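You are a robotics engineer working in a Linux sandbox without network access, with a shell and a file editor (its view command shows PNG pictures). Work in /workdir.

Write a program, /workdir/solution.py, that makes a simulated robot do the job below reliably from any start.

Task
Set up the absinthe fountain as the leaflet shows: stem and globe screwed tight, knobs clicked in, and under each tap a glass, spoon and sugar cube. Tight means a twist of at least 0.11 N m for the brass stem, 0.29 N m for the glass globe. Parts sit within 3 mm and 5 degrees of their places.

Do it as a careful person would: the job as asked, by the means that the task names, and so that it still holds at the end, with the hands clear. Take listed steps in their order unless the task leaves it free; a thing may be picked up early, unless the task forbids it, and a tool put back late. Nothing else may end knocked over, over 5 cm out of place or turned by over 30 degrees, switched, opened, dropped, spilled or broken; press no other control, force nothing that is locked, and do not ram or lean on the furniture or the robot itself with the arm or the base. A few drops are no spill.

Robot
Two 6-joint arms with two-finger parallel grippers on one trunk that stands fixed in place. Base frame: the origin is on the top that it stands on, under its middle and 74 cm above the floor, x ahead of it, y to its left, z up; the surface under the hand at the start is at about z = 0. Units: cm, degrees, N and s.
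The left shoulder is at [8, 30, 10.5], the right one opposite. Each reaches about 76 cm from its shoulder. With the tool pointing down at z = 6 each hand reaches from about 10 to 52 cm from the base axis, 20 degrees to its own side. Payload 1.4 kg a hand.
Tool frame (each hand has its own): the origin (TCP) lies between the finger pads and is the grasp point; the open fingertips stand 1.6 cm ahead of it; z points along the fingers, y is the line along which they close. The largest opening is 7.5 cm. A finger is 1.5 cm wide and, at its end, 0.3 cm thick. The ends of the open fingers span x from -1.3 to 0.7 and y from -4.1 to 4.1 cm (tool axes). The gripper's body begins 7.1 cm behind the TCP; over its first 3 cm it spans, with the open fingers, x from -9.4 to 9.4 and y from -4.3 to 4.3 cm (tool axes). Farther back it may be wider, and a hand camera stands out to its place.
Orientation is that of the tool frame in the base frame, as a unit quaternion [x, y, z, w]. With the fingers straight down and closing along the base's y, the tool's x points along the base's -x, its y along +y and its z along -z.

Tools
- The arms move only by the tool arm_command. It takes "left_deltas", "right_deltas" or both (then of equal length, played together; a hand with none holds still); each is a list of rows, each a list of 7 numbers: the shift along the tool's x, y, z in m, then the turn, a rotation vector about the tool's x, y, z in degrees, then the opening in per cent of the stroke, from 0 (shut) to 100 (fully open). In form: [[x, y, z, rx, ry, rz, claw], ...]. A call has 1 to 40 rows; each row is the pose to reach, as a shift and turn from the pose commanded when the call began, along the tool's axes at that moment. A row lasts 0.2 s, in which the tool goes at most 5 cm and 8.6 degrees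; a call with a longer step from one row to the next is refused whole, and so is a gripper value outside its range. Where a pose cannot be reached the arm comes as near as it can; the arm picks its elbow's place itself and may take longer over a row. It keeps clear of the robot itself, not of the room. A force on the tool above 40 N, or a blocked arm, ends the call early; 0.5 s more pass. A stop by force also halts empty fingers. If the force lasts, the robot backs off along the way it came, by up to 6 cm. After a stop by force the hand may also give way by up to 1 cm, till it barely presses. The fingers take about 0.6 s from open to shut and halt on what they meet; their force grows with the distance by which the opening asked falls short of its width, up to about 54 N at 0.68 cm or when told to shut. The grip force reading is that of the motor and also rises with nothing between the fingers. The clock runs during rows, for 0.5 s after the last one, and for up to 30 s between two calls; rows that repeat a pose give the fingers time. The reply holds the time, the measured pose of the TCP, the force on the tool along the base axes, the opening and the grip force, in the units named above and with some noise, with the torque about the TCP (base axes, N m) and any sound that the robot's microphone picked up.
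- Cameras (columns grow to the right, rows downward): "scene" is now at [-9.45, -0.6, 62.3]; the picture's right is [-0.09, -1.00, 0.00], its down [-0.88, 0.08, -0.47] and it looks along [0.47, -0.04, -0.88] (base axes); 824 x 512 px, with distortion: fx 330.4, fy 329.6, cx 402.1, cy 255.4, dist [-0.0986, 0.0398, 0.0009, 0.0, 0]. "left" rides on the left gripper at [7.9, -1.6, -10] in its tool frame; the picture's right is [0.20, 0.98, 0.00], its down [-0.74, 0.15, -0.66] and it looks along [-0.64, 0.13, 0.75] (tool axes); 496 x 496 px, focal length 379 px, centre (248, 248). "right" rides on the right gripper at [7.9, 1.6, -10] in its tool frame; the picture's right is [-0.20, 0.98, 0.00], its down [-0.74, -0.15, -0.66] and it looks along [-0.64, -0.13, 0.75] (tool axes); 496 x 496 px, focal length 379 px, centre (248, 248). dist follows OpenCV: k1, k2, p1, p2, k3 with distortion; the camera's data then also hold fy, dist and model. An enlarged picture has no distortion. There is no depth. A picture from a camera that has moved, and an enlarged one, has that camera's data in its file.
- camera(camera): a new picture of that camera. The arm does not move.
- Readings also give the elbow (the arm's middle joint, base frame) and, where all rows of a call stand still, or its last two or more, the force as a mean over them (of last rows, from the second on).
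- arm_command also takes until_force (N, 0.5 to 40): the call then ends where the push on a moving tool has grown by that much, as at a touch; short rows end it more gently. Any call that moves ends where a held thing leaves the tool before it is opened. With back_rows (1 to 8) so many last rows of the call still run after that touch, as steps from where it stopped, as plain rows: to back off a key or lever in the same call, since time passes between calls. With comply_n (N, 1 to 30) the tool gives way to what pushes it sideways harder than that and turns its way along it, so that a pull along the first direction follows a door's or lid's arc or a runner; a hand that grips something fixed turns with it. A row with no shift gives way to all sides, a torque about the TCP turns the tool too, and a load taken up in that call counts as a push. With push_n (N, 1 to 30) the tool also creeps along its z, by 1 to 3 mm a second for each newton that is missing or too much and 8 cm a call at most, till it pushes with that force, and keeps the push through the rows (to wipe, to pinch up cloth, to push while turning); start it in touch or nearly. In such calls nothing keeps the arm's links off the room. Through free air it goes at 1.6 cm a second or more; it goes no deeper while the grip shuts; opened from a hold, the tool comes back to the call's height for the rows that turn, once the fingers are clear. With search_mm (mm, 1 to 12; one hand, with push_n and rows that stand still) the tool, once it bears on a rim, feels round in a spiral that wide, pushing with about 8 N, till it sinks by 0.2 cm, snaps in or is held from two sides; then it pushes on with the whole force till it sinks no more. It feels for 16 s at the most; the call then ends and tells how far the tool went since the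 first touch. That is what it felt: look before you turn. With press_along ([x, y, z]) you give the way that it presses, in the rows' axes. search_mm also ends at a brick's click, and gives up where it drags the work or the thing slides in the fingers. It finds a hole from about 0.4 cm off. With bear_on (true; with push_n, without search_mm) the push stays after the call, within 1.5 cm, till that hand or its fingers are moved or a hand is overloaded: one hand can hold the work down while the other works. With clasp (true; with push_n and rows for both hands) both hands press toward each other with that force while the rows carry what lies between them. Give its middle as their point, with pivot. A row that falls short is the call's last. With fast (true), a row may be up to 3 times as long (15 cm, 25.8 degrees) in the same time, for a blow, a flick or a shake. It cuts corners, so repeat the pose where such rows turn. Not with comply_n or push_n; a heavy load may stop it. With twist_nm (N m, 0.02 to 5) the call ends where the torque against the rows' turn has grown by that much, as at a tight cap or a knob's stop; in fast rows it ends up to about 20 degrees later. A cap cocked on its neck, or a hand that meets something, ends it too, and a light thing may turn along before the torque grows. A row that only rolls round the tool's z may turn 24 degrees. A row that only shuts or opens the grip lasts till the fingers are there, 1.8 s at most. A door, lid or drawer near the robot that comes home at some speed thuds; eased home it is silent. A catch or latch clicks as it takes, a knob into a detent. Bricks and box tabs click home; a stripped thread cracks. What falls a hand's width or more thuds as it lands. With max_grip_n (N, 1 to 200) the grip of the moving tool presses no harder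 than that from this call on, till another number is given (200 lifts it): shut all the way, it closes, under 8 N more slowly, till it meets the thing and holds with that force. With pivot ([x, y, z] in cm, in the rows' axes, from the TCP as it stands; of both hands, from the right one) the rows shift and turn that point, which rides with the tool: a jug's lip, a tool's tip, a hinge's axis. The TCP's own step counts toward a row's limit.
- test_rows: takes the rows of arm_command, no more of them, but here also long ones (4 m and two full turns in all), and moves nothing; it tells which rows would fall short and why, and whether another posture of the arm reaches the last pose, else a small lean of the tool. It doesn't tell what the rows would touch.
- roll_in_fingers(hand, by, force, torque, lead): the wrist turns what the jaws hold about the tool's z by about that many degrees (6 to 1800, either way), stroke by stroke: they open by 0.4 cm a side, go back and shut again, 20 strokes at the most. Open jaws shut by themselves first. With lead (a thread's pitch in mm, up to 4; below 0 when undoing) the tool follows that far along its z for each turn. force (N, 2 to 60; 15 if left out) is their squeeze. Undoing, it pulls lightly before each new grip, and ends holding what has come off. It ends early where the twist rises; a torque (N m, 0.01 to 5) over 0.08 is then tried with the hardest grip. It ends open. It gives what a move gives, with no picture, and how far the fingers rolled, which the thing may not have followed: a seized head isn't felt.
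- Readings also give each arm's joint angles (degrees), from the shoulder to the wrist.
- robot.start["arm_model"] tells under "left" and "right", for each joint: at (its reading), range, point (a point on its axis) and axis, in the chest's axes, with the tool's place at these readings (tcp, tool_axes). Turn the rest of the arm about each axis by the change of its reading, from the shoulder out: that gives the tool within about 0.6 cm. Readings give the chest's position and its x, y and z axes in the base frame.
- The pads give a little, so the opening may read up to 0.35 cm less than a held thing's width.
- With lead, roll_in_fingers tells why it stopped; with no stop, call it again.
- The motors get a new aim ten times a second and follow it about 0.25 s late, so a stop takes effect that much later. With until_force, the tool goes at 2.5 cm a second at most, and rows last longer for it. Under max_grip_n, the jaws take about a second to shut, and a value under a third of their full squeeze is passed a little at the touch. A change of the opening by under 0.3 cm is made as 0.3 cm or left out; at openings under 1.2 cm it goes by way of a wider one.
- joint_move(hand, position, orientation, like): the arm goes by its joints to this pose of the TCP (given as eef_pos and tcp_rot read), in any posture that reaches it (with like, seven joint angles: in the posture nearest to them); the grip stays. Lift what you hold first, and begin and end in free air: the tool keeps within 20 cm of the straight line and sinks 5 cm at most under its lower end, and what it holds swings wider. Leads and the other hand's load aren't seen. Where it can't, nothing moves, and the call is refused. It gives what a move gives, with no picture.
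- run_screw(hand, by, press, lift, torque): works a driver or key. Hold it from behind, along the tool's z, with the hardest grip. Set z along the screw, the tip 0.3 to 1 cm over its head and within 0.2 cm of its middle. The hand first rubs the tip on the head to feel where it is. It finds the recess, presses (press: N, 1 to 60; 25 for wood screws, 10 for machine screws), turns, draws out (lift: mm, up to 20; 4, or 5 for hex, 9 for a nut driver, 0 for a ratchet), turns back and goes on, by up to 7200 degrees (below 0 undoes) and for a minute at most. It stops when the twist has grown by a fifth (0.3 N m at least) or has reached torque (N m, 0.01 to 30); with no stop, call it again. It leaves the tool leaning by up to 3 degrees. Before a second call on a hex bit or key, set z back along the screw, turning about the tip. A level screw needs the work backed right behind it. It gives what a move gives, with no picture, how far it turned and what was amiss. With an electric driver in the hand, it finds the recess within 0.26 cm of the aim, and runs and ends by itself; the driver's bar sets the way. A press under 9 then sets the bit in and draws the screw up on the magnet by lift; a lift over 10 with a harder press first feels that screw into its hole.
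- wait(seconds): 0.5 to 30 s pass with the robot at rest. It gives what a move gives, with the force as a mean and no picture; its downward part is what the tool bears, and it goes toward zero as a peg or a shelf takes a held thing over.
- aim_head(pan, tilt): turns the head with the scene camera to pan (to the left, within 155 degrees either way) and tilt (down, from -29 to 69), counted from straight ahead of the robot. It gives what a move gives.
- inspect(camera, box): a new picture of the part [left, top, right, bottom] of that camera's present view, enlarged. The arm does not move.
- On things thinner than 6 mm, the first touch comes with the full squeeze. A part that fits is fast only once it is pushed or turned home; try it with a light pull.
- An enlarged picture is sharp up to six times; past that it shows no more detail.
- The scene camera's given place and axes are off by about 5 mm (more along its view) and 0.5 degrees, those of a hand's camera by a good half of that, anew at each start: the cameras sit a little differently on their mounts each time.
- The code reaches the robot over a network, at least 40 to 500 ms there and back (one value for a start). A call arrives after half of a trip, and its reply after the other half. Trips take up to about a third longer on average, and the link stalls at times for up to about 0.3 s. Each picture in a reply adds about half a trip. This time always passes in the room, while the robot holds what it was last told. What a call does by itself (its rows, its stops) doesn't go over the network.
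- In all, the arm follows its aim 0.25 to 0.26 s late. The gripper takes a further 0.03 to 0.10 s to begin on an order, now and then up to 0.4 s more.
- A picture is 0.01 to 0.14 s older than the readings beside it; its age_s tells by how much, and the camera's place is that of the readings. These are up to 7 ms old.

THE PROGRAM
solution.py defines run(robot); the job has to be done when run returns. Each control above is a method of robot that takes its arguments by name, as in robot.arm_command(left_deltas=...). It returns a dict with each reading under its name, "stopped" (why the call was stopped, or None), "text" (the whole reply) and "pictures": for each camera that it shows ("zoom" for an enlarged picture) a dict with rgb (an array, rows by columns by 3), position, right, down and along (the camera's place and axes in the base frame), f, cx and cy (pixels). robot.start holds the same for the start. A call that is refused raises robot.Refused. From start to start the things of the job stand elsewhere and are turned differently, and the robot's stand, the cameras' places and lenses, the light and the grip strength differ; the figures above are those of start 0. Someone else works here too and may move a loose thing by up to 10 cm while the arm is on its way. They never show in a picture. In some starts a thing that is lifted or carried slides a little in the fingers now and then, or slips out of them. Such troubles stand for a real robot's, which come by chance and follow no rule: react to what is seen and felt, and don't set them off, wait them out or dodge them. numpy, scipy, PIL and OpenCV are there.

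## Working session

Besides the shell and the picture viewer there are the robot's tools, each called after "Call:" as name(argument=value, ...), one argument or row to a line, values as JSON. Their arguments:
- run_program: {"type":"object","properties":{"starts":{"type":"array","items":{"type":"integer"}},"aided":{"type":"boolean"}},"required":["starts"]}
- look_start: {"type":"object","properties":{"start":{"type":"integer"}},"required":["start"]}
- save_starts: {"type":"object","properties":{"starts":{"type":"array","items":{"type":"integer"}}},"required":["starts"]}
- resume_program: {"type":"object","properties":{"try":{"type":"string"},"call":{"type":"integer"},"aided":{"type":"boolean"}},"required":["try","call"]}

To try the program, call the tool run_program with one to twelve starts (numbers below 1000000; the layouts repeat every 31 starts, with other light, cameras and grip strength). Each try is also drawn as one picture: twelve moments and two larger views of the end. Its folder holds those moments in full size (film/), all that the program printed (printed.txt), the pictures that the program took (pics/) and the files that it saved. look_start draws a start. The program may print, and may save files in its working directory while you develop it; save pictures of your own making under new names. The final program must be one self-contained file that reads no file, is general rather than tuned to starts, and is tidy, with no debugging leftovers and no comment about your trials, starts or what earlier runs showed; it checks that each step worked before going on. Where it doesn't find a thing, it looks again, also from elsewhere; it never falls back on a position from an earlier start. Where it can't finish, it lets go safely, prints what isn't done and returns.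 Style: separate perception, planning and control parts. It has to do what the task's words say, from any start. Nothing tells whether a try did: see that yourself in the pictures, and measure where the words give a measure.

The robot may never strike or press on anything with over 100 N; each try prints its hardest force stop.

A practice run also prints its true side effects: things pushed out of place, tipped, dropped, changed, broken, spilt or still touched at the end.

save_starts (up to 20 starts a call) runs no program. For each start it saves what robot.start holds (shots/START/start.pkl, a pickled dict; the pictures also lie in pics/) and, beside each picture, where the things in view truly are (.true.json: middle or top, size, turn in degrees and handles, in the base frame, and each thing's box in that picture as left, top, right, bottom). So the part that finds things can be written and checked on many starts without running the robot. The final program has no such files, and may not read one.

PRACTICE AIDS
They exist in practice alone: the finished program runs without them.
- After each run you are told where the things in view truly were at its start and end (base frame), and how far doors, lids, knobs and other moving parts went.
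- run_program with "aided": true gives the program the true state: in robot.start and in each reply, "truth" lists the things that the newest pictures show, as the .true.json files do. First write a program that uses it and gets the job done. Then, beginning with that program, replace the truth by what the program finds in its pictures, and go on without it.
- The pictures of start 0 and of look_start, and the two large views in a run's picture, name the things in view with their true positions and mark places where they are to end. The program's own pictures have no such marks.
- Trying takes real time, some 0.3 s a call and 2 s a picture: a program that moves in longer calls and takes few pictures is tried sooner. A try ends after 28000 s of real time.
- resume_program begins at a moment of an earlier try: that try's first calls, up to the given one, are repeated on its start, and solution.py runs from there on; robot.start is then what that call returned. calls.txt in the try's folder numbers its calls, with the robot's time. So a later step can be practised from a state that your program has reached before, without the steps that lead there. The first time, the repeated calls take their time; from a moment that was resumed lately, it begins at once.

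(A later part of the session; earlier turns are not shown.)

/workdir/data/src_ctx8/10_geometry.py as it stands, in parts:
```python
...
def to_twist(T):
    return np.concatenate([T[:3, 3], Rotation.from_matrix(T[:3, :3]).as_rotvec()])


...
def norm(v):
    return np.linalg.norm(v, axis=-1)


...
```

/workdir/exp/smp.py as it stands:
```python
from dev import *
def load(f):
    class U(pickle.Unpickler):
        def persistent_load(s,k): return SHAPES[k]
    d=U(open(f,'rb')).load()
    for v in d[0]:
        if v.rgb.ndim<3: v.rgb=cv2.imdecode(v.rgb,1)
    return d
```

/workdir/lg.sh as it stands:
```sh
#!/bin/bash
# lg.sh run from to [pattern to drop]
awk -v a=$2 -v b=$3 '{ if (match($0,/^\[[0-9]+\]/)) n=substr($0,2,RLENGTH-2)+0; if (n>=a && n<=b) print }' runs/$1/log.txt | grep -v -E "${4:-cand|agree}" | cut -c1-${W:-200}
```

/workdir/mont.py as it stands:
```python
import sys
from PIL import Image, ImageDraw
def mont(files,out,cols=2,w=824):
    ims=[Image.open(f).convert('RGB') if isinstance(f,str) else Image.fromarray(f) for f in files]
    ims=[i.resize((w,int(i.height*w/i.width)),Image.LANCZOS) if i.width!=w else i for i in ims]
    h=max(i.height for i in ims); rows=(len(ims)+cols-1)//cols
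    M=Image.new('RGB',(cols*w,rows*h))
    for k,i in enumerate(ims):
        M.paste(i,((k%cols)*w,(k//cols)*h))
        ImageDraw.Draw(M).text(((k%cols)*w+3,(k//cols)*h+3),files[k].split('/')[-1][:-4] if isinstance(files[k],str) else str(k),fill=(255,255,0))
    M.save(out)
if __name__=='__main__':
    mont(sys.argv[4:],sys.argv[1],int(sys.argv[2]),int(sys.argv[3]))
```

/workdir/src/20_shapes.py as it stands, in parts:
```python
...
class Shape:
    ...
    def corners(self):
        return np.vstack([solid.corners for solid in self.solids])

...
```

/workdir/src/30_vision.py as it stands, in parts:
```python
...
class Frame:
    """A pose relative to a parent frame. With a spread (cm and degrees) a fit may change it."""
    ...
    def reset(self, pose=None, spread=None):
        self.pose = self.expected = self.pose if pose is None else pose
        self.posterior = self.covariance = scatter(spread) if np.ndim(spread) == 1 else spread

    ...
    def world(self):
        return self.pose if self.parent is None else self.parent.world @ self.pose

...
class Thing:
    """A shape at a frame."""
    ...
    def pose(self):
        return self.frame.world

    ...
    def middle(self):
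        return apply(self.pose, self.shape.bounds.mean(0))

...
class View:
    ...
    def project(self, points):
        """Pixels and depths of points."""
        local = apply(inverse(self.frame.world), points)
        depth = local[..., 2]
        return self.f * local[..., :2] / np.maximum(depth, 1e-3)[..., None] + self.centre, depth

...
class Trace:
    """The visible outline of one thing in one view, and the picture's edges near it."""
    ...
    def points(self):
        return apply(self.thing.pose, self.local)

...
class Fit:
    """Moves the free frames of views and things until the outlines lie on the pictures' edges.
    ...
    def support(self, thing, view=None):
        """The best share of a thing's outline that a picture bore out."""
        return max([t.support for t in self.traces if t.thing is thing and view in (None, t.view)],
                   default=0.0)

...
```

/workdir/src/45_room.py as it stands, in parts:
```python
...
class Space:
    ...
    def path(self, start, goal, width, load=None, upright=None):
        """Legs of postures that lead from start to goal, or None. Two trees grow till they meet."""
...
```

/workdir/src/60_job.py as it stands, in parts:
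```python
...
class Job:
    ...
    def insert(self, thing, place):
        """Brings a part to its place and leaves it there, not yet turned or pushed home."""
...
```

View /workdir/runs/049_start13/film.png

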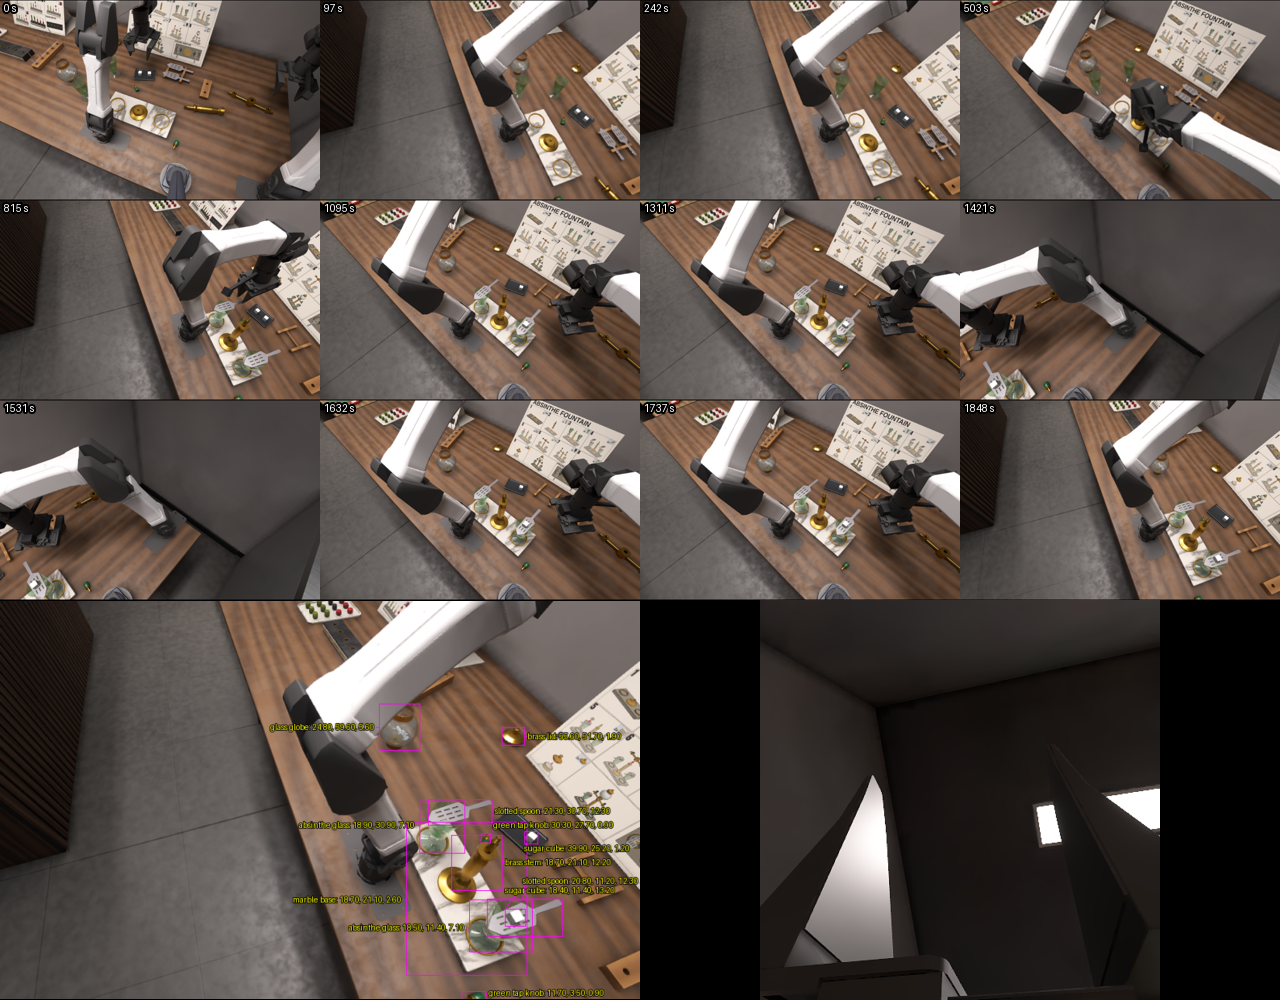

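```bash
cd /workdir && for s in 3 6 7 10 11 12 13 14; do echo "== $s"; for k in "pick block" cube dish knob; do echo -n "$k: "; W=100 ./lg.sh 049_start$s 0 46 "agree" | grep "cand $k" | sed "s/.*cand $k //" | sort -r | head -4 | tr '\n' ' '; echo; done; done; cat exp/sv.py; ls data shots 2>/dev/null | head -60
```

```text
== 3
pick block: 0.49 [33.9 51.1  2.6] 0.48 [34.  51.1  2.6] 0.39 [33.8 51.4  2.6] 0.38 [33.8 51.4  2.6] 
cube: 0.80 [45.3 -0.2  1.2] 0.79 [46.1 -4.8  1.2] 0.77 [46.2 -4.5  1.2] 0.77 [46.2 -4.5  1.2] 
dish: 0.66 [31.6 69.3  0.4] 0.65 [45.4 -2.   0.4] 0.61 [45.6 -2.4  0.4] 0.55 [45.5 -2.7  0.4] 
knob: 0.86 [ 26.6 -36.    0.9] 0.85 [ 15.8 -10.3   0.9] 
== 6
pick block: 0.27 [34.8 -0.6  2.5] 0.26 [35.4 -2.6  2.6] 0.25 [35.  -2.3  2.5] 0.24 [45.4 -2.4  2.6] 
cube: 0.67 [43.6 32.9  1.2] 0.63 [43.2 37.3  1.2] 0.63 [43.2 37.3  1.2] 0.61 [43.7 37.2  1.2] 
dish: 0.59 [43.3 35.   0.4] 0.56 [43.8 34.9  0.4] 0.41 [ 30.9 105.5   0.4] 0.36 [42.6 33.2  0.4] 
knob: 0.86 [34.3 -8.5  0.9] 0.75 [30.5 -1.1  0.9] 
== 7
pick block: 0.52 [33.8 41.5  2.6] 0.52 [33.8 41.5  2.6] 0.41 [33.4 41.4  2.6] 0.33 [29.9 41.5  2.6] 
cube: 0.79 [45.1 -4.4  1.2] 0.77 [46.2 -8.9  1.2] 0.74 [46.1 -8.7  1.2] 0.74 [46.1 -8.7  1.2] 
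dish: 0.70 [45.4 -6.6  0.4] 
knob: 0.85 [ 21.4 -29.8   0.9] 0.83 [ 14.9 -20.1   0.9] 
== 10
pick block: 0.50 [33.6 61.4  2.6] 0.44 [33.3 61.4  2.6] 0.38 [35.4 61.4  2.6] 0.37 [35.  61.3  2.6] 
cube: 0.82 [47.7 10.9  1.2] 0.77 [47.8  6.5  1.2] 0.77 [47.8  6.5  1.2] 0.75 [47.4  6.3  1.2] 
dish: 0.63 [47.6  8.6  0.4] 0.58 [31.4 88.9  0.4] 0.53 [31.3 82.1  0.4] 0.53 [31.3 79.8  0.4] 
knob: 0.87 [ 29.5 -29.1   0.9] 0.86 [ 25.2 -17.4   0.9] 
== 11
pick block: 0.74 [33.5 11.2  2.6] 0.57 [33.6 11.3  2.6] 0.51 [31.1 11.3  2.6] 0.50 [37.1 11.3  2.5] 
cube: 0.73 [ 41.6 -29.4   1.2] 0.72 [ 44.  -33.4   1.2] 0.72 [ 44.  -33.4   1.2] 0.71 [ 43.9 -33.2   1.2] 
dish: 0.81 [ 42.6 -31.3   0.4] 
knob: 0.77 [ 13.7 -61.6   0.9] 0.30 [ 23.6 -47.2   3. ] 0.28 [ 25.9 -65.5   0.9] 0.28 [ 23.9 -47.5   3. ] 
== 12
pick block: 0.42 [32.8 51.   2.6] 0.37 [33.4 50.3  2.5] 0.36 [33.4 50.3  2.6] 0.32 [34.3 51.   2.6] 
cube: 0.80 [42.8  1.5  1.2] 0.80 [42.6 -2.2  1.2] 0.75 [42.3 -2.9  1.2] 0.75 [42.3 -2.9  1.2] 
dish: 0.73 [42.5 -0.7  0.4] 0.56 [30.3 68.9  0.4] 
knob: 0.86 [ 31.7 -18.1   0.9] 0.74 [ 31.7 -24.3   0.9] 
== 13
pick block: 0.27 [35.1 -2.8  2.6] 0.27 [34.6 -1.   2.6] 0.21 [38.  -2.9  2.5] 0.21 [33.4 -2.9  2.5] 
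cube: 0.63 [38.8 28.6  1.2] 0.59 [40.4 24.4  0.8] 0.59 [40.  24.3  1.2] 0.59 [40.  24.3  1.2] 
dish: 0.72 [ 31.8 106.9   0.4] 0.63 [39.4 26.4  0.4] 0.58 [39.9 26.3  0.4] 0.39 [59.8 90.2  0.4] 
knob: 0.87 [11.7  2.6  0.9] 0.73 [30.4 26.8  0.9] 
== 14
pick block: 0.49 [33.3 61.4  2.6] 0.46 [33.2 61.3  2.5] 0.46 [33.2 61.2  2.6] 0.38 [34.8 61.4  2.6] 
cube: 0.79 [48.  10.8  1.2] 0.75 [47.9 15.2  1.2] 0.75 [47.9 15.2  1.2] 0.74 [48.1 15.2  1.2] 
dish: 0.64 [47.9 12.9  0.4] 0.43 [30.7 79.6  0.4] 0.29 [30.4 76.3  0.4] 0.24 [ 38.5 -61.9   0.4] 
knob: 0.74 [ 54.2 -23.    0.9] 0.30 [12.1 -5.7  0.9] 0.26 [12.7 -4.5  0.9] 0.00 [48.3 28.7  0.9] 
"""old survey data as views and true things"""
from dev import *
KIND.update({'small wooden block':'block','spoon rest':'rest','sugar dish':'dish','pick block':'pick block'})
def unpack(p): return dict(p,rgb=cv2.imdecode(p['rgb'],1))
class Old:
    def __init__(s,n):
        s.truth,s.data,s.reply,_=pickle.load(open(f'/workdir/data/survey{n}.pkl','rb')); s.arms=[Arm('left',1),Arm('right',-1)]
        for a in s.arms: a.read(s.reply)
        s.block=[t for a in s.arms for t in a.body()]; s.head=Frame(np.eye(4),None); s.frames=[Frame(camera_pose(d[1])) for d in s.data]
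    def view(s,k,j=None):
        p=unpack(s.data[k][2] if j is None else s.data[k][3][j]); return View(p,Frame(inverse(camera_pose(s.data[k][1]))@camera_pose(p),None,s.frames[k]),s.block)
    def things(s):
        out=[]
        for t in s.truth:
            k=KIND.get(t['name']); c=np.array(t['centre'])
            if k is None: continue
            if k in('stem','knob'): T=shift(*c)@rot_z(t['yaw'])@rot_y(t['tilt'])@shift(0,0,-t['size'][2]/2)
            else: T=shift(c[0],c[1],t['foot_top_z'][0])@rot_z(t['yaw'])@shift(0,2.38*(k=='spoon'),0)
            th=Thing(k,Frame()); stand(th,T,.05,.5); out.append(th)
        return out
    def calibrate(s,things):
        base=things[0]; 
        for k in(1,0,2):
            F=s.frames[k]; F.reset(spread=(.5,.5,1,.5,.5,.5)); V=s.view(k); Fit([(V,t) for t in things if t.kind in('base','globe','glass','lid','crossarm')],things); F.reset()
data:
rv0.pkl
rv1.pkl
src_ctx5
src_ctx6
src_ctx7
src_ctx8
survey0.pkl
survey1.pkl
survey10.pkl
survey11.pkl
survey12.pkl
survey13.pkl
survey14.pkl
survey15.pkl
survey2.pkl
survey3.pkl
survey4.pkl
survey5.pkl
survey6.pkl
survey7.pkl
survey8.pkl
survey9.pkl

shots:
0
1
10
11
12
13
14
15
2
3
4
5
6
7
8
9
```

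View /workdir/runs/049_start14/film.png

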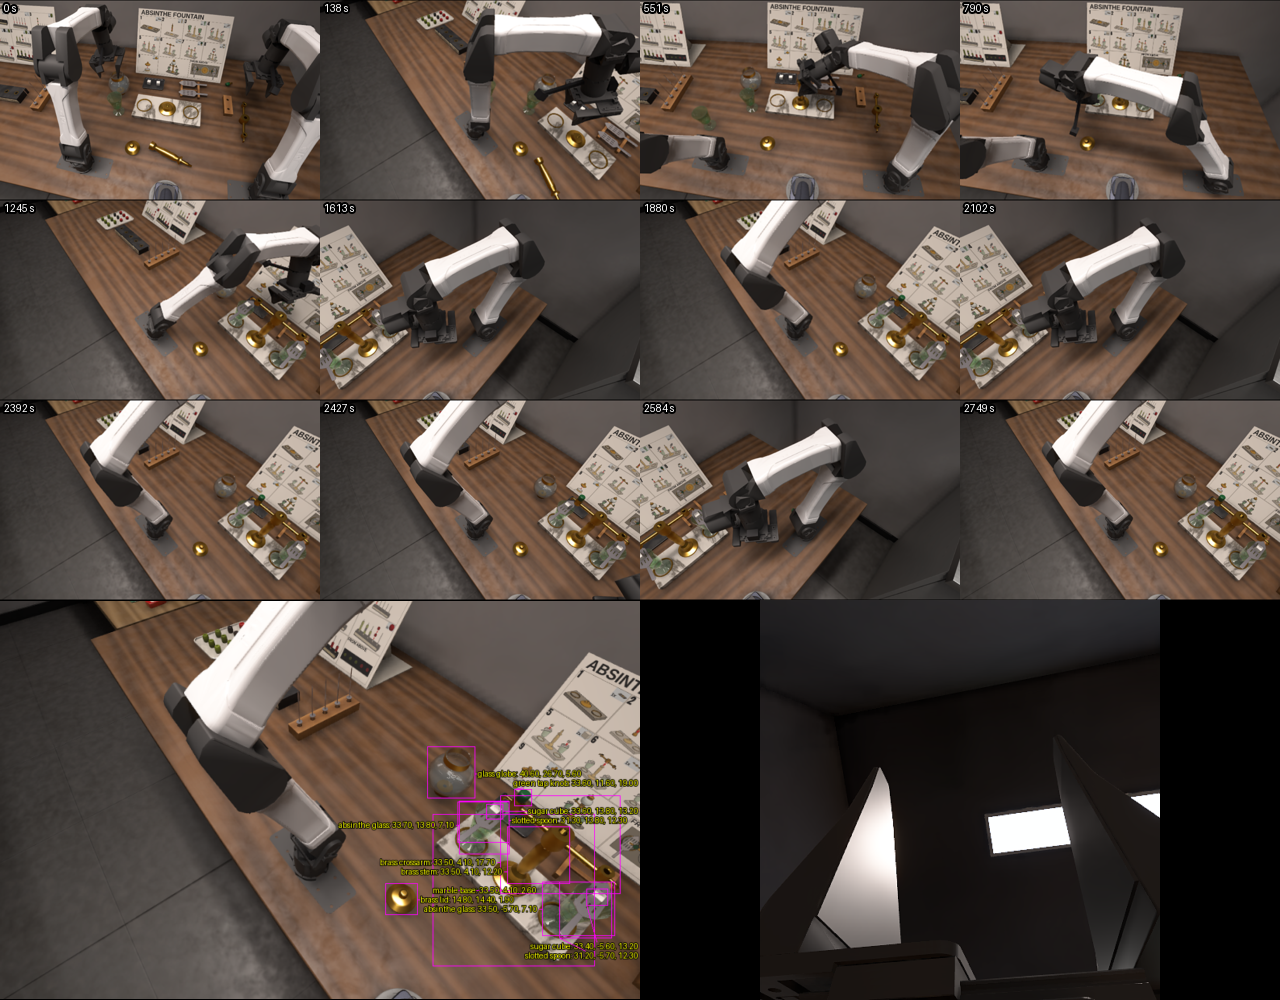

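```bash
cd /workdir && W=190 ./lg.sh 049_start3 343 386 | grep -v "^        " | cut -c1-190; echo; W=190 ./lg.sh 049_start7 295 322 | grep -v "^        "
```

```text
[343]    fit 0.9s base 0.81/0.00 mv 0.02,0.1; stem 0.69/0.00 mv 0.03,0.1; glass 0.65/0.00 mv 0.05,0.1; glass 0.68/0.84 mv 0.03,0.1; spoon 0.81/0.00 mv 0.03,0.1; spoon 0.72/0.76 mv 0.06,0.1; 
[343]     revise stem 0.70 seen 1.00 MOVED 0.00,0.0 est-true [-0.05  0.01 -0.03]
[343]     revise glass 0.65 seen 0.89 MOVED 0.00,0.0 est-true [-0.07  0.06  0.04]
[343]     revise glass 0.69 seen 0.93 MOVED 0.00,0.0 est-true [-0.04  0.05  0.03]
[343]     revise spoon 0.80 seen 1.00 MOVED 0.00,0.0 est-true [-0.07  0.03 -0.02]
[343]     revise spoon 0.74 seen 1.03 MOVED 0.03,0.1 est-true [-0.03  0.02 -0.01]
[343]
[343] == PLACE cube cpu 95
[343] park left
[344] take cube[46.1 -4.8  1.2] right tilt 24 at [-0.  -0.5  2.3]
[344] reach cube[46.1 -4.8  1.2] right tilt 24 at [-0.  -0.5  2.3] 
[347]    fit 0.2s cube 0.75/0.68 mv 0.32,1.5; tool [-0.02  0.11  0.02 -0.16  0.13  0.11]
[354]    width 1.56
[357]    fit 0.2s cube 0.60/0.63 mv 0.17,2.6; tool [-0.04  0.02  0.05 -0.05 -0.09 -0.11]
[357]     revise cube 0.48 seen 1.39  est-true [ 0.04 -0.06  0.13] w 1.56
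[357] carry right goal[32.9  3.6 12.4]
[358] line_up right goal[32.9  3.6 12.4] 0.70 
[360]    fit 0.6s base 0.70/0.79 mv 0.01,0.1; stem 0.72/0.69 mv 0.03,0.1; spoon 0.71/0.69 mv 0.03,0.1; cube 0.00/0.53 mv 0.06,1.9; tool [-0.03  0.    0.09 -0.07  0.2   0.2 ]
[360]     revise cube 0.47 seen 0.81  est-true [0.06 0.01 0.09] w 1.56
[365]    fit 0.6s base 0.72/0.80 mv 0.00,0.0; stem 0.73/0.63 mv 0.02,0.0; spoon 0.67/0.67 mv 0.01,0.1; cube 0.00/0.53 mv 0.24,1.1; tool [-0.02  0.21 -0.03  0.17 -0.28  0.15]
[365]     revise cube 0.57 seen 0.88 MOVED 0.28,2.7 est-true [-0.06 -0.36  0.22] w 1.56
[369]    fit 0.6s base 0.72/0.78 mv 0.00,0.0; stem 0.74/0.81 mv 0.05,0.1; spoon 0.66/0.68 mv 0.01,0.0; cube 0.00/0.55 mv 0.18,0.2; tool [ 0.02  0.17 -0.06 -0.02  0.19  0.05]
[369]     revise cube 0.58 seen 0.87  est-true [ 0.02 -0.46  0.26] w 1.56
[369] lower right goal[32.9  3.6 12.4] 0.10
[374] let_go right
[378]    fit 1.5s base 0.81/0.78 mv 0.05,0.0; stem 0.70/0.71 mv 0.05,0.1; glass 0.68/0.00 mv 0.03,0.1; glass 0.71/0.64 mv 0.05,0.0; spoon 0.78/0.00 mv 0.02,0.1; spoon 0.69/0.67 mv 0.12,0.0; 
[378]     revise stem 0.71 seen 1.28 MOVED 0.00,0.0 est-true [-0.01  0.   -0.08]
[378]     revise glass 0.68 seen 0.89 MOVED 0.01,0.1 est-true [-0.09  0.06  0.04]
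[378]     revise glass 0.70 seen 1.37 MOVED 0.02,0.1 est-true [-0.04  0.04  0.02]
[378]     revise spoon 0.79 seen 0.96 MOVED 0.01,0.0 est-true [-0.09  0.02 -0.02]
[378]     revise spoon 0.68 seen 1.17 MOVED 0.01,0.0 est-true [-0.02  0.03 -0.01]
[378]     revise cube 0.65 seen 1.69 MOVED 0.01,0.1 est-true [ 0.03  0.06 -0.03]
[378] examine cube
[378] close_views cube[33.   4.2 13.2] 
[378] park right
[381]    fit 0.5s base 0.81 mv 0.00,0.0; stem 0.68 mv 0.01,0.0; glass 0.68 mv 0.00,0.0; glass 0.72 mv 0.01,0.0; spoon 0.55 mv 0.01,0.1; spoon 0.60 mv 0.01,0.0; tool [-0.06  0.11 -0.04 -0.31 
[384]    fit 0.3s base 0.85 mv 0.00,0.1; stem 0.78 mv 0.01,0.1; glass 0.00 mv 0.01,0.1; glass 0.65 mv 0.01,0.1; spoon 0.00 mv 0.02,0.1; spoon 0.66 mv 0.02,0.1; tool [ 0.03  0.12 -0.05  0.01 
[385]    fit 0.6s base 0.81/0.00 mv 0.00,0.1; stem 0.81/0.00 mv 0.02,0.1; glass 0.00/0.00 mv 0.01,0.1; glass 0.72/0.76 mv 0.01,0.1; spoon 0.00/0.00 mv 0.01,0.1; spoon 0.66/0.69 mv 0.01,0.1; 
[385]     revise cube 0.71 seen 2.00 MOVED 0.00,0.0 est-true [ 0.03  0.02 -0.03]
[385]   -> False [0.54 0.87] [ 0.5  -0.08  0.03]1.0t0
[385]
[385]   ^ at fill
[385] SETBACK the cube is not quite in its place
[385] == PLACE cube cpu 104
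[385] park left
[386] take cube[45.3 -0.2  1.2] right tilt 15 at [-0.  -0.3  2.1]
[386] reach cube[45.3 -0.2  1.2] right tilt 15 at [-0.  -0.3  2.1] 

[295]    fit 1.0s base 0.82/0.79 mv 0.01,0.1; stem 0.68/0.63 mv 0.01,0.1; glass 0.69/0.00 mv 0.07,0.1; glass 0.58/0.54 mv 0.02,0.1; spoon 0.75/0.00 mv 0.06,0.1; spoon 0.74/0.66 mv 0.11,0.2; 
[295]     revise stem 0.68 seen 1.53 MOVED 0.00,0.0 est-true [-0.03 -0.02 -0.03]
[295]     revise glass 0.71 seen 0.80 MOVED 0.00,0.0 est-true [0.08 0.03 0.05]
[295]     revise glass 0.56 seen 1.33 MOVED 0.01,0.0 est-true [-0.04 -0.04  0.05]
[295]     revise spoon 0.74 seen 1.00 MOVED 0.00,0.0 est-true [ 0.1  -0.06 -0.03]
[295]     revise spoon 0.66 seen 1.41 MOVED 0.01,0.0 est-true [ 0.07  0.02 -0.03]
[295]
[295] == PLACE cube cpu 95
[295] park left
[295] take cube[45.1 -4.4  1.2] right tilt 12 at [-0.  -0.3  2.4]
[295] reach cube[45.1 -4.4  1.2] right tilt 12 at [-0.  -0.3  2.4] 
[298]    fit 0.2s cube 0.73/0.61 mv 0.04,0.2; tool [ 0.1   0.03  0.15 -0.22  0.16 -0.01]
[301]    width 1.57
[304]    fit 0.1s cube 0.00/0.52 mv 0.32,1.5; tool [-0.  0.  0.  0.  0.  0.]
[304]     revise cube 0.29 seen 0.92  est-true [ 0.11 -0.23  0.37] w 1.57
[304] carry right goal[32.7 -8.7 12.4]
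[305] line_up right goal[32.7 -8.7 12.4] 0.70 
[307]    fit 0.6s base 0.73/0.72 mv 0.00,0.1; stem 0.70/0.00 mv 0.00,0.1; spoon 0.68/0.64 mv 0.02,0.1; cube 0.00/0.53 mv 0.15,1.1; tool [-0.05  0.04 -0.03  0.03 -0.27 -0.07]
[307]     revise cube 0.40 seen 0.96  est-true [ 0.04 -0.4   0.32] w 1.56
[312]    fit 0.6s base 0.74/0.74 mv 0.00,0.0; stem 0.71/0.00 mv 0.01,0.0; spoon 0.67/0.66 mv 0.00,0.0; cube 0.00/0.55 mv 0.15,0.8; tool [-0.    0.04 -0.02  0.02 -0.19  0.05]
[312]     revise cube 0.46 seen 0.94  est-true [ 0.   -0.36  0.28] w 1.56
[312] lower right goal[32.7 -8.7 12.4] 0.10
[317] let_go right
[321]    fit 1.1s base 0.82/0.72 mv 0.04,0.1; stem 0.69/0.00 mv 0.04,0.1; glass 0.71/0.58 mv 0.05,0.1; glass 0.65/0.00 mv 0.05,0.1; spoon 0.70/0.64 mv 0.23,0.1; spoon 0.78/0.00 mv 0.06,0.1; 
[321]     revise stem 0.70 seen 1.00 MOVED 0.00,0.0 est-true [-0.04 -0.02 -0.05]
[321]     revise glass 0.67 seen 1.43 MOVED 0.01,0.1 est-true [0.07 0.02 0.04]
[321]     revise glass 0.65 seen 0.82 MOVED 0.00,0.1 est-true [-0.06 -0.05  0.05]
[321]     revise spoon 0.65 seen 1.57 MOVED 0.03,0.1 est-true [ 0.1  -0.06 -0.  ]
[321]     revise spoon 0.76 seen 1.00 MOVED 0.03,0.1 est-true [ 0.05 -0.01 -0.02]
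[321]     revise cube 0.56 seen 1.68 MOVED 0.02,0.1 est-true [ 0.11  0.04 -0.02]
[321] examine cube
[321] close_views cube[32.9 -8.3 13.2] 
[321] park left
```

```bash
cd /workdir && cat > exp/t2.py <<'EOF'
from dev import *
import sys
sys.path.insert(0,'exp')
from smp import load
ims=[]
for f in sys.argv[1:]:
    views,thing,others,spread,tr,held=load(glob.glob(f)[0])
    for v in views:
        c=v.project(thing.middle[None])[0][0]; sc=v.f/norm(thing.middle-v.frame.world[:3,3]); r=int(2.2*sc)
        for mode in (0,1):
            im=cv2.resize(cv2.getRectSubPix(v.rgb,(2*r,2*r),(float(c[0]-.5),float(c[1]-.5))),(300,300),interpolation=cv2.INTER_CUBIC)
            if mode:
                t=Trace(v,thing,others,300)
                for p,rim in zip(v.project(t.points())[0],t.rim): cv2.circle(im,tuple(np.round((p-c)*150/r+150).astype(int)),1,(0,255,255) if rim else (255,0,255),-1)
            ims.append(im)
rows=[np.hstack(ims[i:i+4]) for i in range(0,len(ims),4)]
cv2.imwrite('t.png',np.vstack(rows)[...,::-1])
EOF
./py exp/t2.py 'runs/049_start3/smp/0357*cube*' 'runs/049_start3/smp/0369*cube*' 'runs/049_start7/smp/0304*cube*' 'runs/049_start7/smp/0312*cube*'
```

```text
(no output)
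```

View /workdir/t.png

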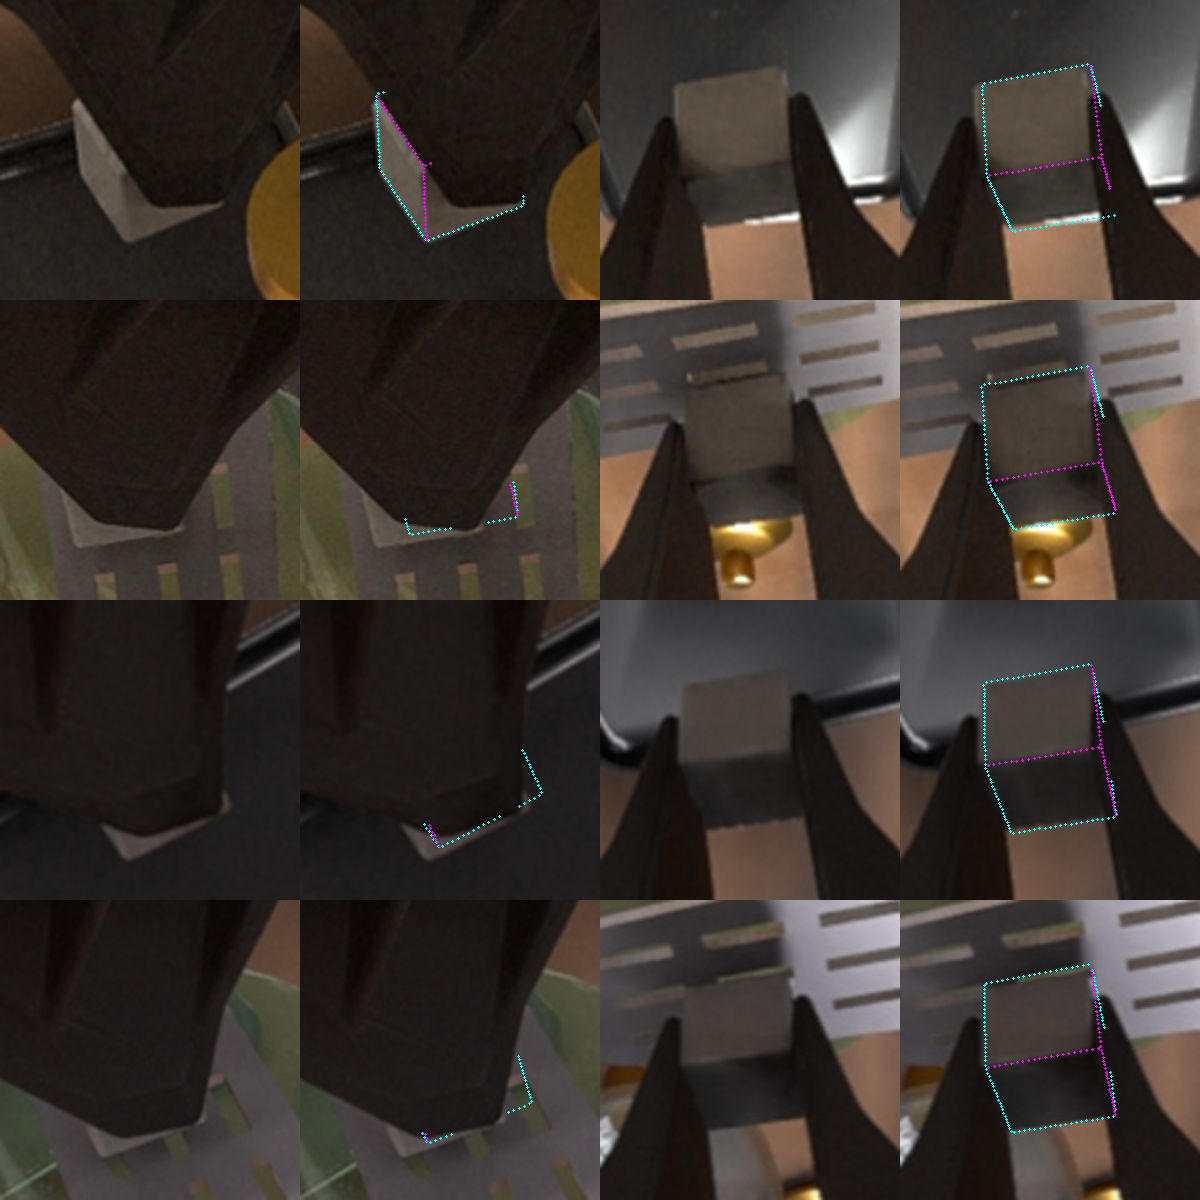

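```bash
cd /workdir && cat > exp/t3.py <<'EOF'
from dev import *
import sys
sys.path.insert(0,'exp')
from smp import load
ims=[]
for f in sys.argv[1:]:
    views,thing,others,spread,tr,held=load(glob.glob(f)[0])
    v=views[-1]; fing=[b for b in v.blockers if b.kind=='fingers'][0]; bl=v.blockers; v.blockers=[]
    c=v.project(thing.middle[None])[0][0]+[0,15]; sc=v.f/norm(thing.middle-v.frame.world[:3,3]); r=int(2.6*sc)
    im=cv2.resize(cv2.getRectSubPix(v.rgb,(2*r,2*r),(float(c[0]-.5),float(c[1]-.5))),(400,400),interpolation=cv2.INTER_CUBIC)
    im=(255*(im/255.)**.6).astype(np.uint8)
    t=Trace(v,fing,[],900)
    for p,rim in zip(v.project(t.points())[0],t.rim): cv2.circle(im,tuple(np.round((p-c)*200/r+200).astype(int)),1,(0,255,255) if rim else (255,0,255),-1)
    ims.append(im); print(f,to_twist(thing.frame.pose).round(2))
rows=[np.hstack(ims[i:i+3]) for i in range(0,len(ims),3)]
cv2.imwrite('t.png',np.vstack(rows)[...,::-1])
EOF
ls runs/049_start1[024]/smp/*cube* | head -40 | tr '\n' ' '; ./py exp/t3.py 'runs/049_start3/smp/0357*cube*' 'runs/049_start7/smp/0304*cube*' 'runs/049_start12/smp/03[23]*cube*' 'runs/049_start10/smp/04[34]*cube*' 'runs/049_start14/smp/04[34]*cube*' 'runs/049_start11/smp/03[67]*cube*'
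```

```text
runs/049_start10/smp/0448_10_cube.pkl runs/049_start10/smp/0451_10_cube.pkl runs/049_start10/smp/0458_10_cube.pkl runs/049_start10/smp/0463_10_cube.pkl runs/049_start10/smp/0477_11_cube.pkl runs/049_start10/smp/0480_11_cube.pkl runs/049_start10/smp/0484_11_cube.pkl runs/049_start10/smp/0491_11_cube.pkl runs/049_start10/smp/0496_11_cube.pkl runs/049_start10/smp/0502_10_cube.pkl runs/049_start10/smp/0502_11_cube.pkl runs/049_start10/smp/0541_10_cube.pkl runs/049_start10/smp/0541_11_cube.pkl runs/049_start10/smp/0604_10_cube.pkl runs/049_start10/smp/0604_11_cube.pkl runs/049_start10/smp/0663_10_cube.pkl runs/049_start10/smp/0663_11_cube.pkl runs/049_start10/smp/0687_10_cube.pkl runs/049_start10/smp/0687_11_cube.pkl runs/049_start10/smp/0812_10_cube.pkl runs/049_start10/smp/0812_11_cube.pkl runs/049_start10/smp/0857_10_cube.pkl runs/049_start10/smp/0857_11_cube.pkl runs/049_start10/smp/0859_10_cube.pkl runs/049_start10/smp/0859_11_cube.pkl runs/049_start12/smp/0332_16_cube.pkl runs/049_start12/smp/0335_16_cube.pkl runs/049_start12/smp/0340_16_cube.pkl runs/049_start12/smp/0347_16_cube.pkl runs/049_start12/smp/0352_16_cube.pkl runs/049_start12/smp/0357_16_cube.pkl runs/049_start12/smp/0368_12_cube.pkl runs/049_start12/smp/0371_12_cube.pkl runs/049_start12/smp/0378_12_cube.pkl runs/049_start12/smp/0385_12_cube.pkl runs/049_start12/smp/0392_12_cube.pkl runs/049_start12/smp/0392_16_cube.pkl runs/049_start12/smp/0398_12_cube.pkl runs/049_start12/smp/0410_12_cube.pkl runs/049_start12/smp/0412_12_cube.pkl runs/049_start3/smp/0357*cube* [ 0.32 -0.01  2.17  2.02 -2.02 -0.38]
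runs/049_start7/smp/0304*cube* [ 0.41 -0.01  1.92  2.09 -2.09 -0.25]
runs/049_start12/smp/03[23]*cube* [ 0.11  0.    2.29  2.11 -2.11 -0.22]
runs/049_start10/smp/04[34]*cube* [ 0.48  0.    2.67  3.11 -0.   -0.41]
runs/049_start14/smp/04[34]*cube* [ 0.13  0.01  2.12 -2.11 -2.11  0.23]
runs/049_start11/smp/03[67]*cube* [ 0.13  0.    2.63 -2.13 -2.13  0.18]
```

View /workdir/t.png

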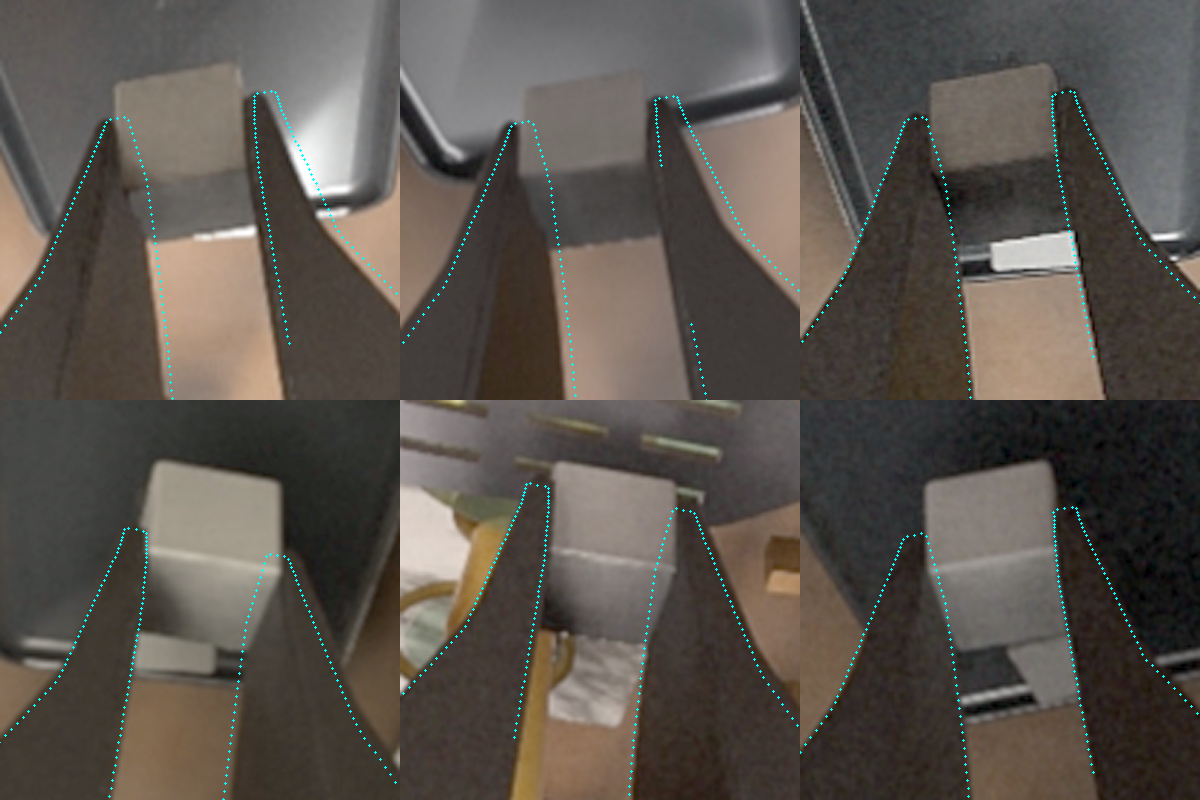

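```bash
cd /workdir && cat > exp/t4.py <<'EOF'
from dev import *
import sys
sys.path.insert(0,'exp')
from smp import load
for run in sys.argv[1:]:
    print(run); last=None
    for f in sorted(glob.glob(f'runs/{run}/smp/*.pkl')):
        views,thing,others,spread,tr,held=load(f)
        if not held: continue
        v=views[-1]; fing=[b for b in v.blockers if b.kind=='fingers'][0]
        if v.frame.parent is None or v.frame.parent.parent is not fing.frame: continue
        side='L' if v.frame.parent.pose[1,3]<0 else 'R'
        if (thing.kind,side)==last and thing.kind not in('cube',): continue
        last=thing.kind,side
        v.blockers=[]; F=Thing('fingers',Frame(np.eye(4),(.1,.25,.1,.01,.01,.01),fing.frame),fing.shape); fing.frame.reset(); v.frame.parent.reset()
        fit=Fit([(v,F)],[thing]); w=2*np.abs(fing.shape.corners[:,1]).min()
        print('  ',f[-18:-4],side,'w %.1f'%w,F.frame.pose[:3,3].round(2),'%.2f'%fit.support(F),'tool y up %.2f'%fing.pose[2,1])
EOF
./py exp/t4.py 049_start3 049_start7 049_start12
```

```text
049_start3
   p/0057_06_stem R w 2.4 [ 0.1  -0.13 -0.06] 0.70 tool y up 0.00
   /0174_04_glass L w 5.5 [-0.03 -0.15 -0.02] 0.79 tool y up 0.01
   /0205_05_glass R w 5.5 [-0.05  0.    0.04] 0.80 tool y up -0.00
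   /0240_10_spoon R w 0.9 [ 0.13 -0.02  0.03] 0.79 tool y up 0.00
   /0327_10_spoon L w 0.9 [ 0.05 -0.12 -0.02] 0.80 tool y up 0.00
   p/0357_15_cube R w 1.6 [-0.05 -0.13  0.04] 0.75 tool y up -0.00
   p/0360_15_cube R w 1.6 [-0.06 -0.1   0.03] 0.74 tool y up -0.00
   p/0365_15_cube R w 1.6 [-0.08 -0.12  0.  ] 0.74 tool y up -0.00
   p/0369_15_cube R w 1.6 [-0.09 -0.1   0.01] 0.75 tool y up 0.01
   p/0396_11_cube R w 1.6 [0.14 0.01 0.09] 0.57 tool y up -0.00
   p/0399_11_cube R w 1.6 [0.14 0.05 0.12] 0.70 tool y up 0.00
   p/0404_11_cube R w 1.6 [0.12 0.01 0.13] 0.67 tool y up -0.00
   p/0433_15_cube L w 1.6 [0.03 0.03 0.07] 0.79 tool y up 0.01
   p/0435_15_cube L w 1.6 [0.03 0.03 0.07] 0.78 tool y up 0.01
   p/0440_15_cube L w 1.6 [0.01 0.01 0.07] 0.77 tool y up 0.00
   62_07_crossarm R w 3.3 [ 0.05  0.08 -0.01] 0.80 tool y up -0.00
   p/0509_12_knob R w 1.6 [ 0.16 -0.17  0.01] 0.71 tool y up 0.00
   /0653_03_globe L w 5.2 [-0.06 -0.04  0.07] 0.80 tool y up -0.00
   mp/0799_08_lid L w 1.4 [ 0.12 -0.13 -0.03] 0.76 tool y up -0.01
049_start7
   p/0058_08_stem R w 2.4 [ 0.06  0.02 -0.04] 0.77 tool y up -0.00
   /0175_06_glass R w 5.5 [-0.13 -0.14  0.05] 0.78 tool y up -0.00
   /0242_11_spoon R w 0.9 [ 0.03 -0.13 -0.03] 0.78 tool y up -0.01
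   p/0304_13_cube R w 1.6 [-0.03 -0.14  0.06] 0.74 tool y up 0.00
   p/0307_13_cube R w 1.6 [-0.06 -0.14  0.03] 0.74 tool y up -0.00
   p/0312_13_cube R w 1.6 [-0.06 -0.13  0.04] 0.74 tool y up 0.00
   p/0337_13_cube R w 1.6 [-0.04  0.01  0.  ] 0.77 tool y up -0.00
   p/0339_13_cube R w 1.6 [-0.04  0.01  0.  ] 0.76 tool y up -0.00
   p/0343_13_cube R w 1.6 [-0.05  0.02  0.  ] 0.76 tool y up -0.00
   p/0350_13_cube R w 1.6 [-0.06 -0.02 -0.01] 0.76 tool y up -0.00
   p/0357_13_cube R w 1.6 [-0.04  0.02 -0.  ] 0.77 tool y up -0.00
   p/0373_17_cube R w 1.6 [-0.05 -0.18  0.05] 0.74 tool y up -0.00
   p/0376_17_cube R w 1.6 [-0.05 -0.19  0.04] 0.74 tool y up -0.01
   p/0379_17_cube R w 1.6 [-0.08  0.01  0.03] 0.77 tool y up 0.00
   p/0384_17_cube R w 1.6 [-0.07  0.    0.05] 0.77 tool y up 0.00
   12_09_crossarm R w 3.3 [ 0.03  0.07 -0.04] 0.76 tool y up -0.00
   p/0456_14_knob R w 1.6 [ 0.1  -0.18 -0.02] 0.57 tool y up -0.19
   p/0520_15_knob L w 1.6 [ 0.16 -0.05 -0.04] 0.73 tool y up -0.01
   /0622_05_globe L w 5.2 [-0.02  0.02  0.06] 0.80 tool y up 0.01
   mp/0751_10_lid R w 1.4 [ 0.1  -0.12 -0.03] 0.67 tool y up -0.01
049_start12
   p/0065_07_stem R w 2.4 [0.18 0.11 0.01] 0.71 tool y up -0.01
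   /0184_05_glass R w 5.5 [-0.03  0.04  0.03] 0.82 tool y up 0.00
   /0226_06_glass L w 5.6 [ 0.03  0.   -0.04] 0.81 tool y up -0.00
   /0264_10_spoon R w 0.9 [ 0.01  0.07 -0.01] 0.71 tool y up -0.00
   p/0332_16_cube R w 1.6 [0.02 0.03 0.07] 0.80 tool y up -0.01
   p/0335_16_cube R w 1.6 [0.02 0.04 0.04] 0.77 tool y up 0.00
   p/0340_16_cube R w 1.6 [0.   0.03 0.05] 0.78 tool y up 0.00
   p/0347_16_cube R w 1.6 [0.01 0.01 0.05] 0.78 tool y up 0.00
   p/0352_16_cube R w 1.6 [0.02 0.01 0.02] 0.78 tool y up 0.00
   p/0368_12_cube R w 1.6 [-0.05 -0.03  0.05] 0.79 tool y up -0.00
   p/0371_12_cube R w 1.6 [-0.05  0.01  0.08] 0.79 tool y up -0.01
   p/0378_12_cube R w 1.6 [-0.03 -0.01  0.08] 0.78 tool y up 0.00
   p/0385_12_cube R w 1.6 [-0.05 -0.02  0.08] 0.77 tool y up -0.00
   p/0410_12_cube R w 1.6 [-0.03  0.03  0.07] 0.79 tool y up -0.00
   p/0412_12_cube R w 1.6 [-0.03  0.02  0.07] 0.80 tool y up -0.00
   p/0417_12_cube R w 1.6 [-0.01  0.04  0.06] 0.80 tool y up -0.00
   35_08_crossarm R w 3.3 [-0.01  0.07  0.01] 0.79 tool y up 0.00
   p/0477_13_knob R w 1.6 [ 0.07 -0.02 -0.01] 0.66 tool y up 0.00
   p/0547_14_knob L w 1.6 [ 0.14  0.09 -0.01] 0.64 tool y up 0.19
   /0659_17_globe R w 5.1 [-0.11 -0.05  0.04] 0.83 tool y up 0.01
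   mp/0795_09_lid L w 1.5 [-0.06 -0.03  0.04] 0.77 tool y up -0.00
```

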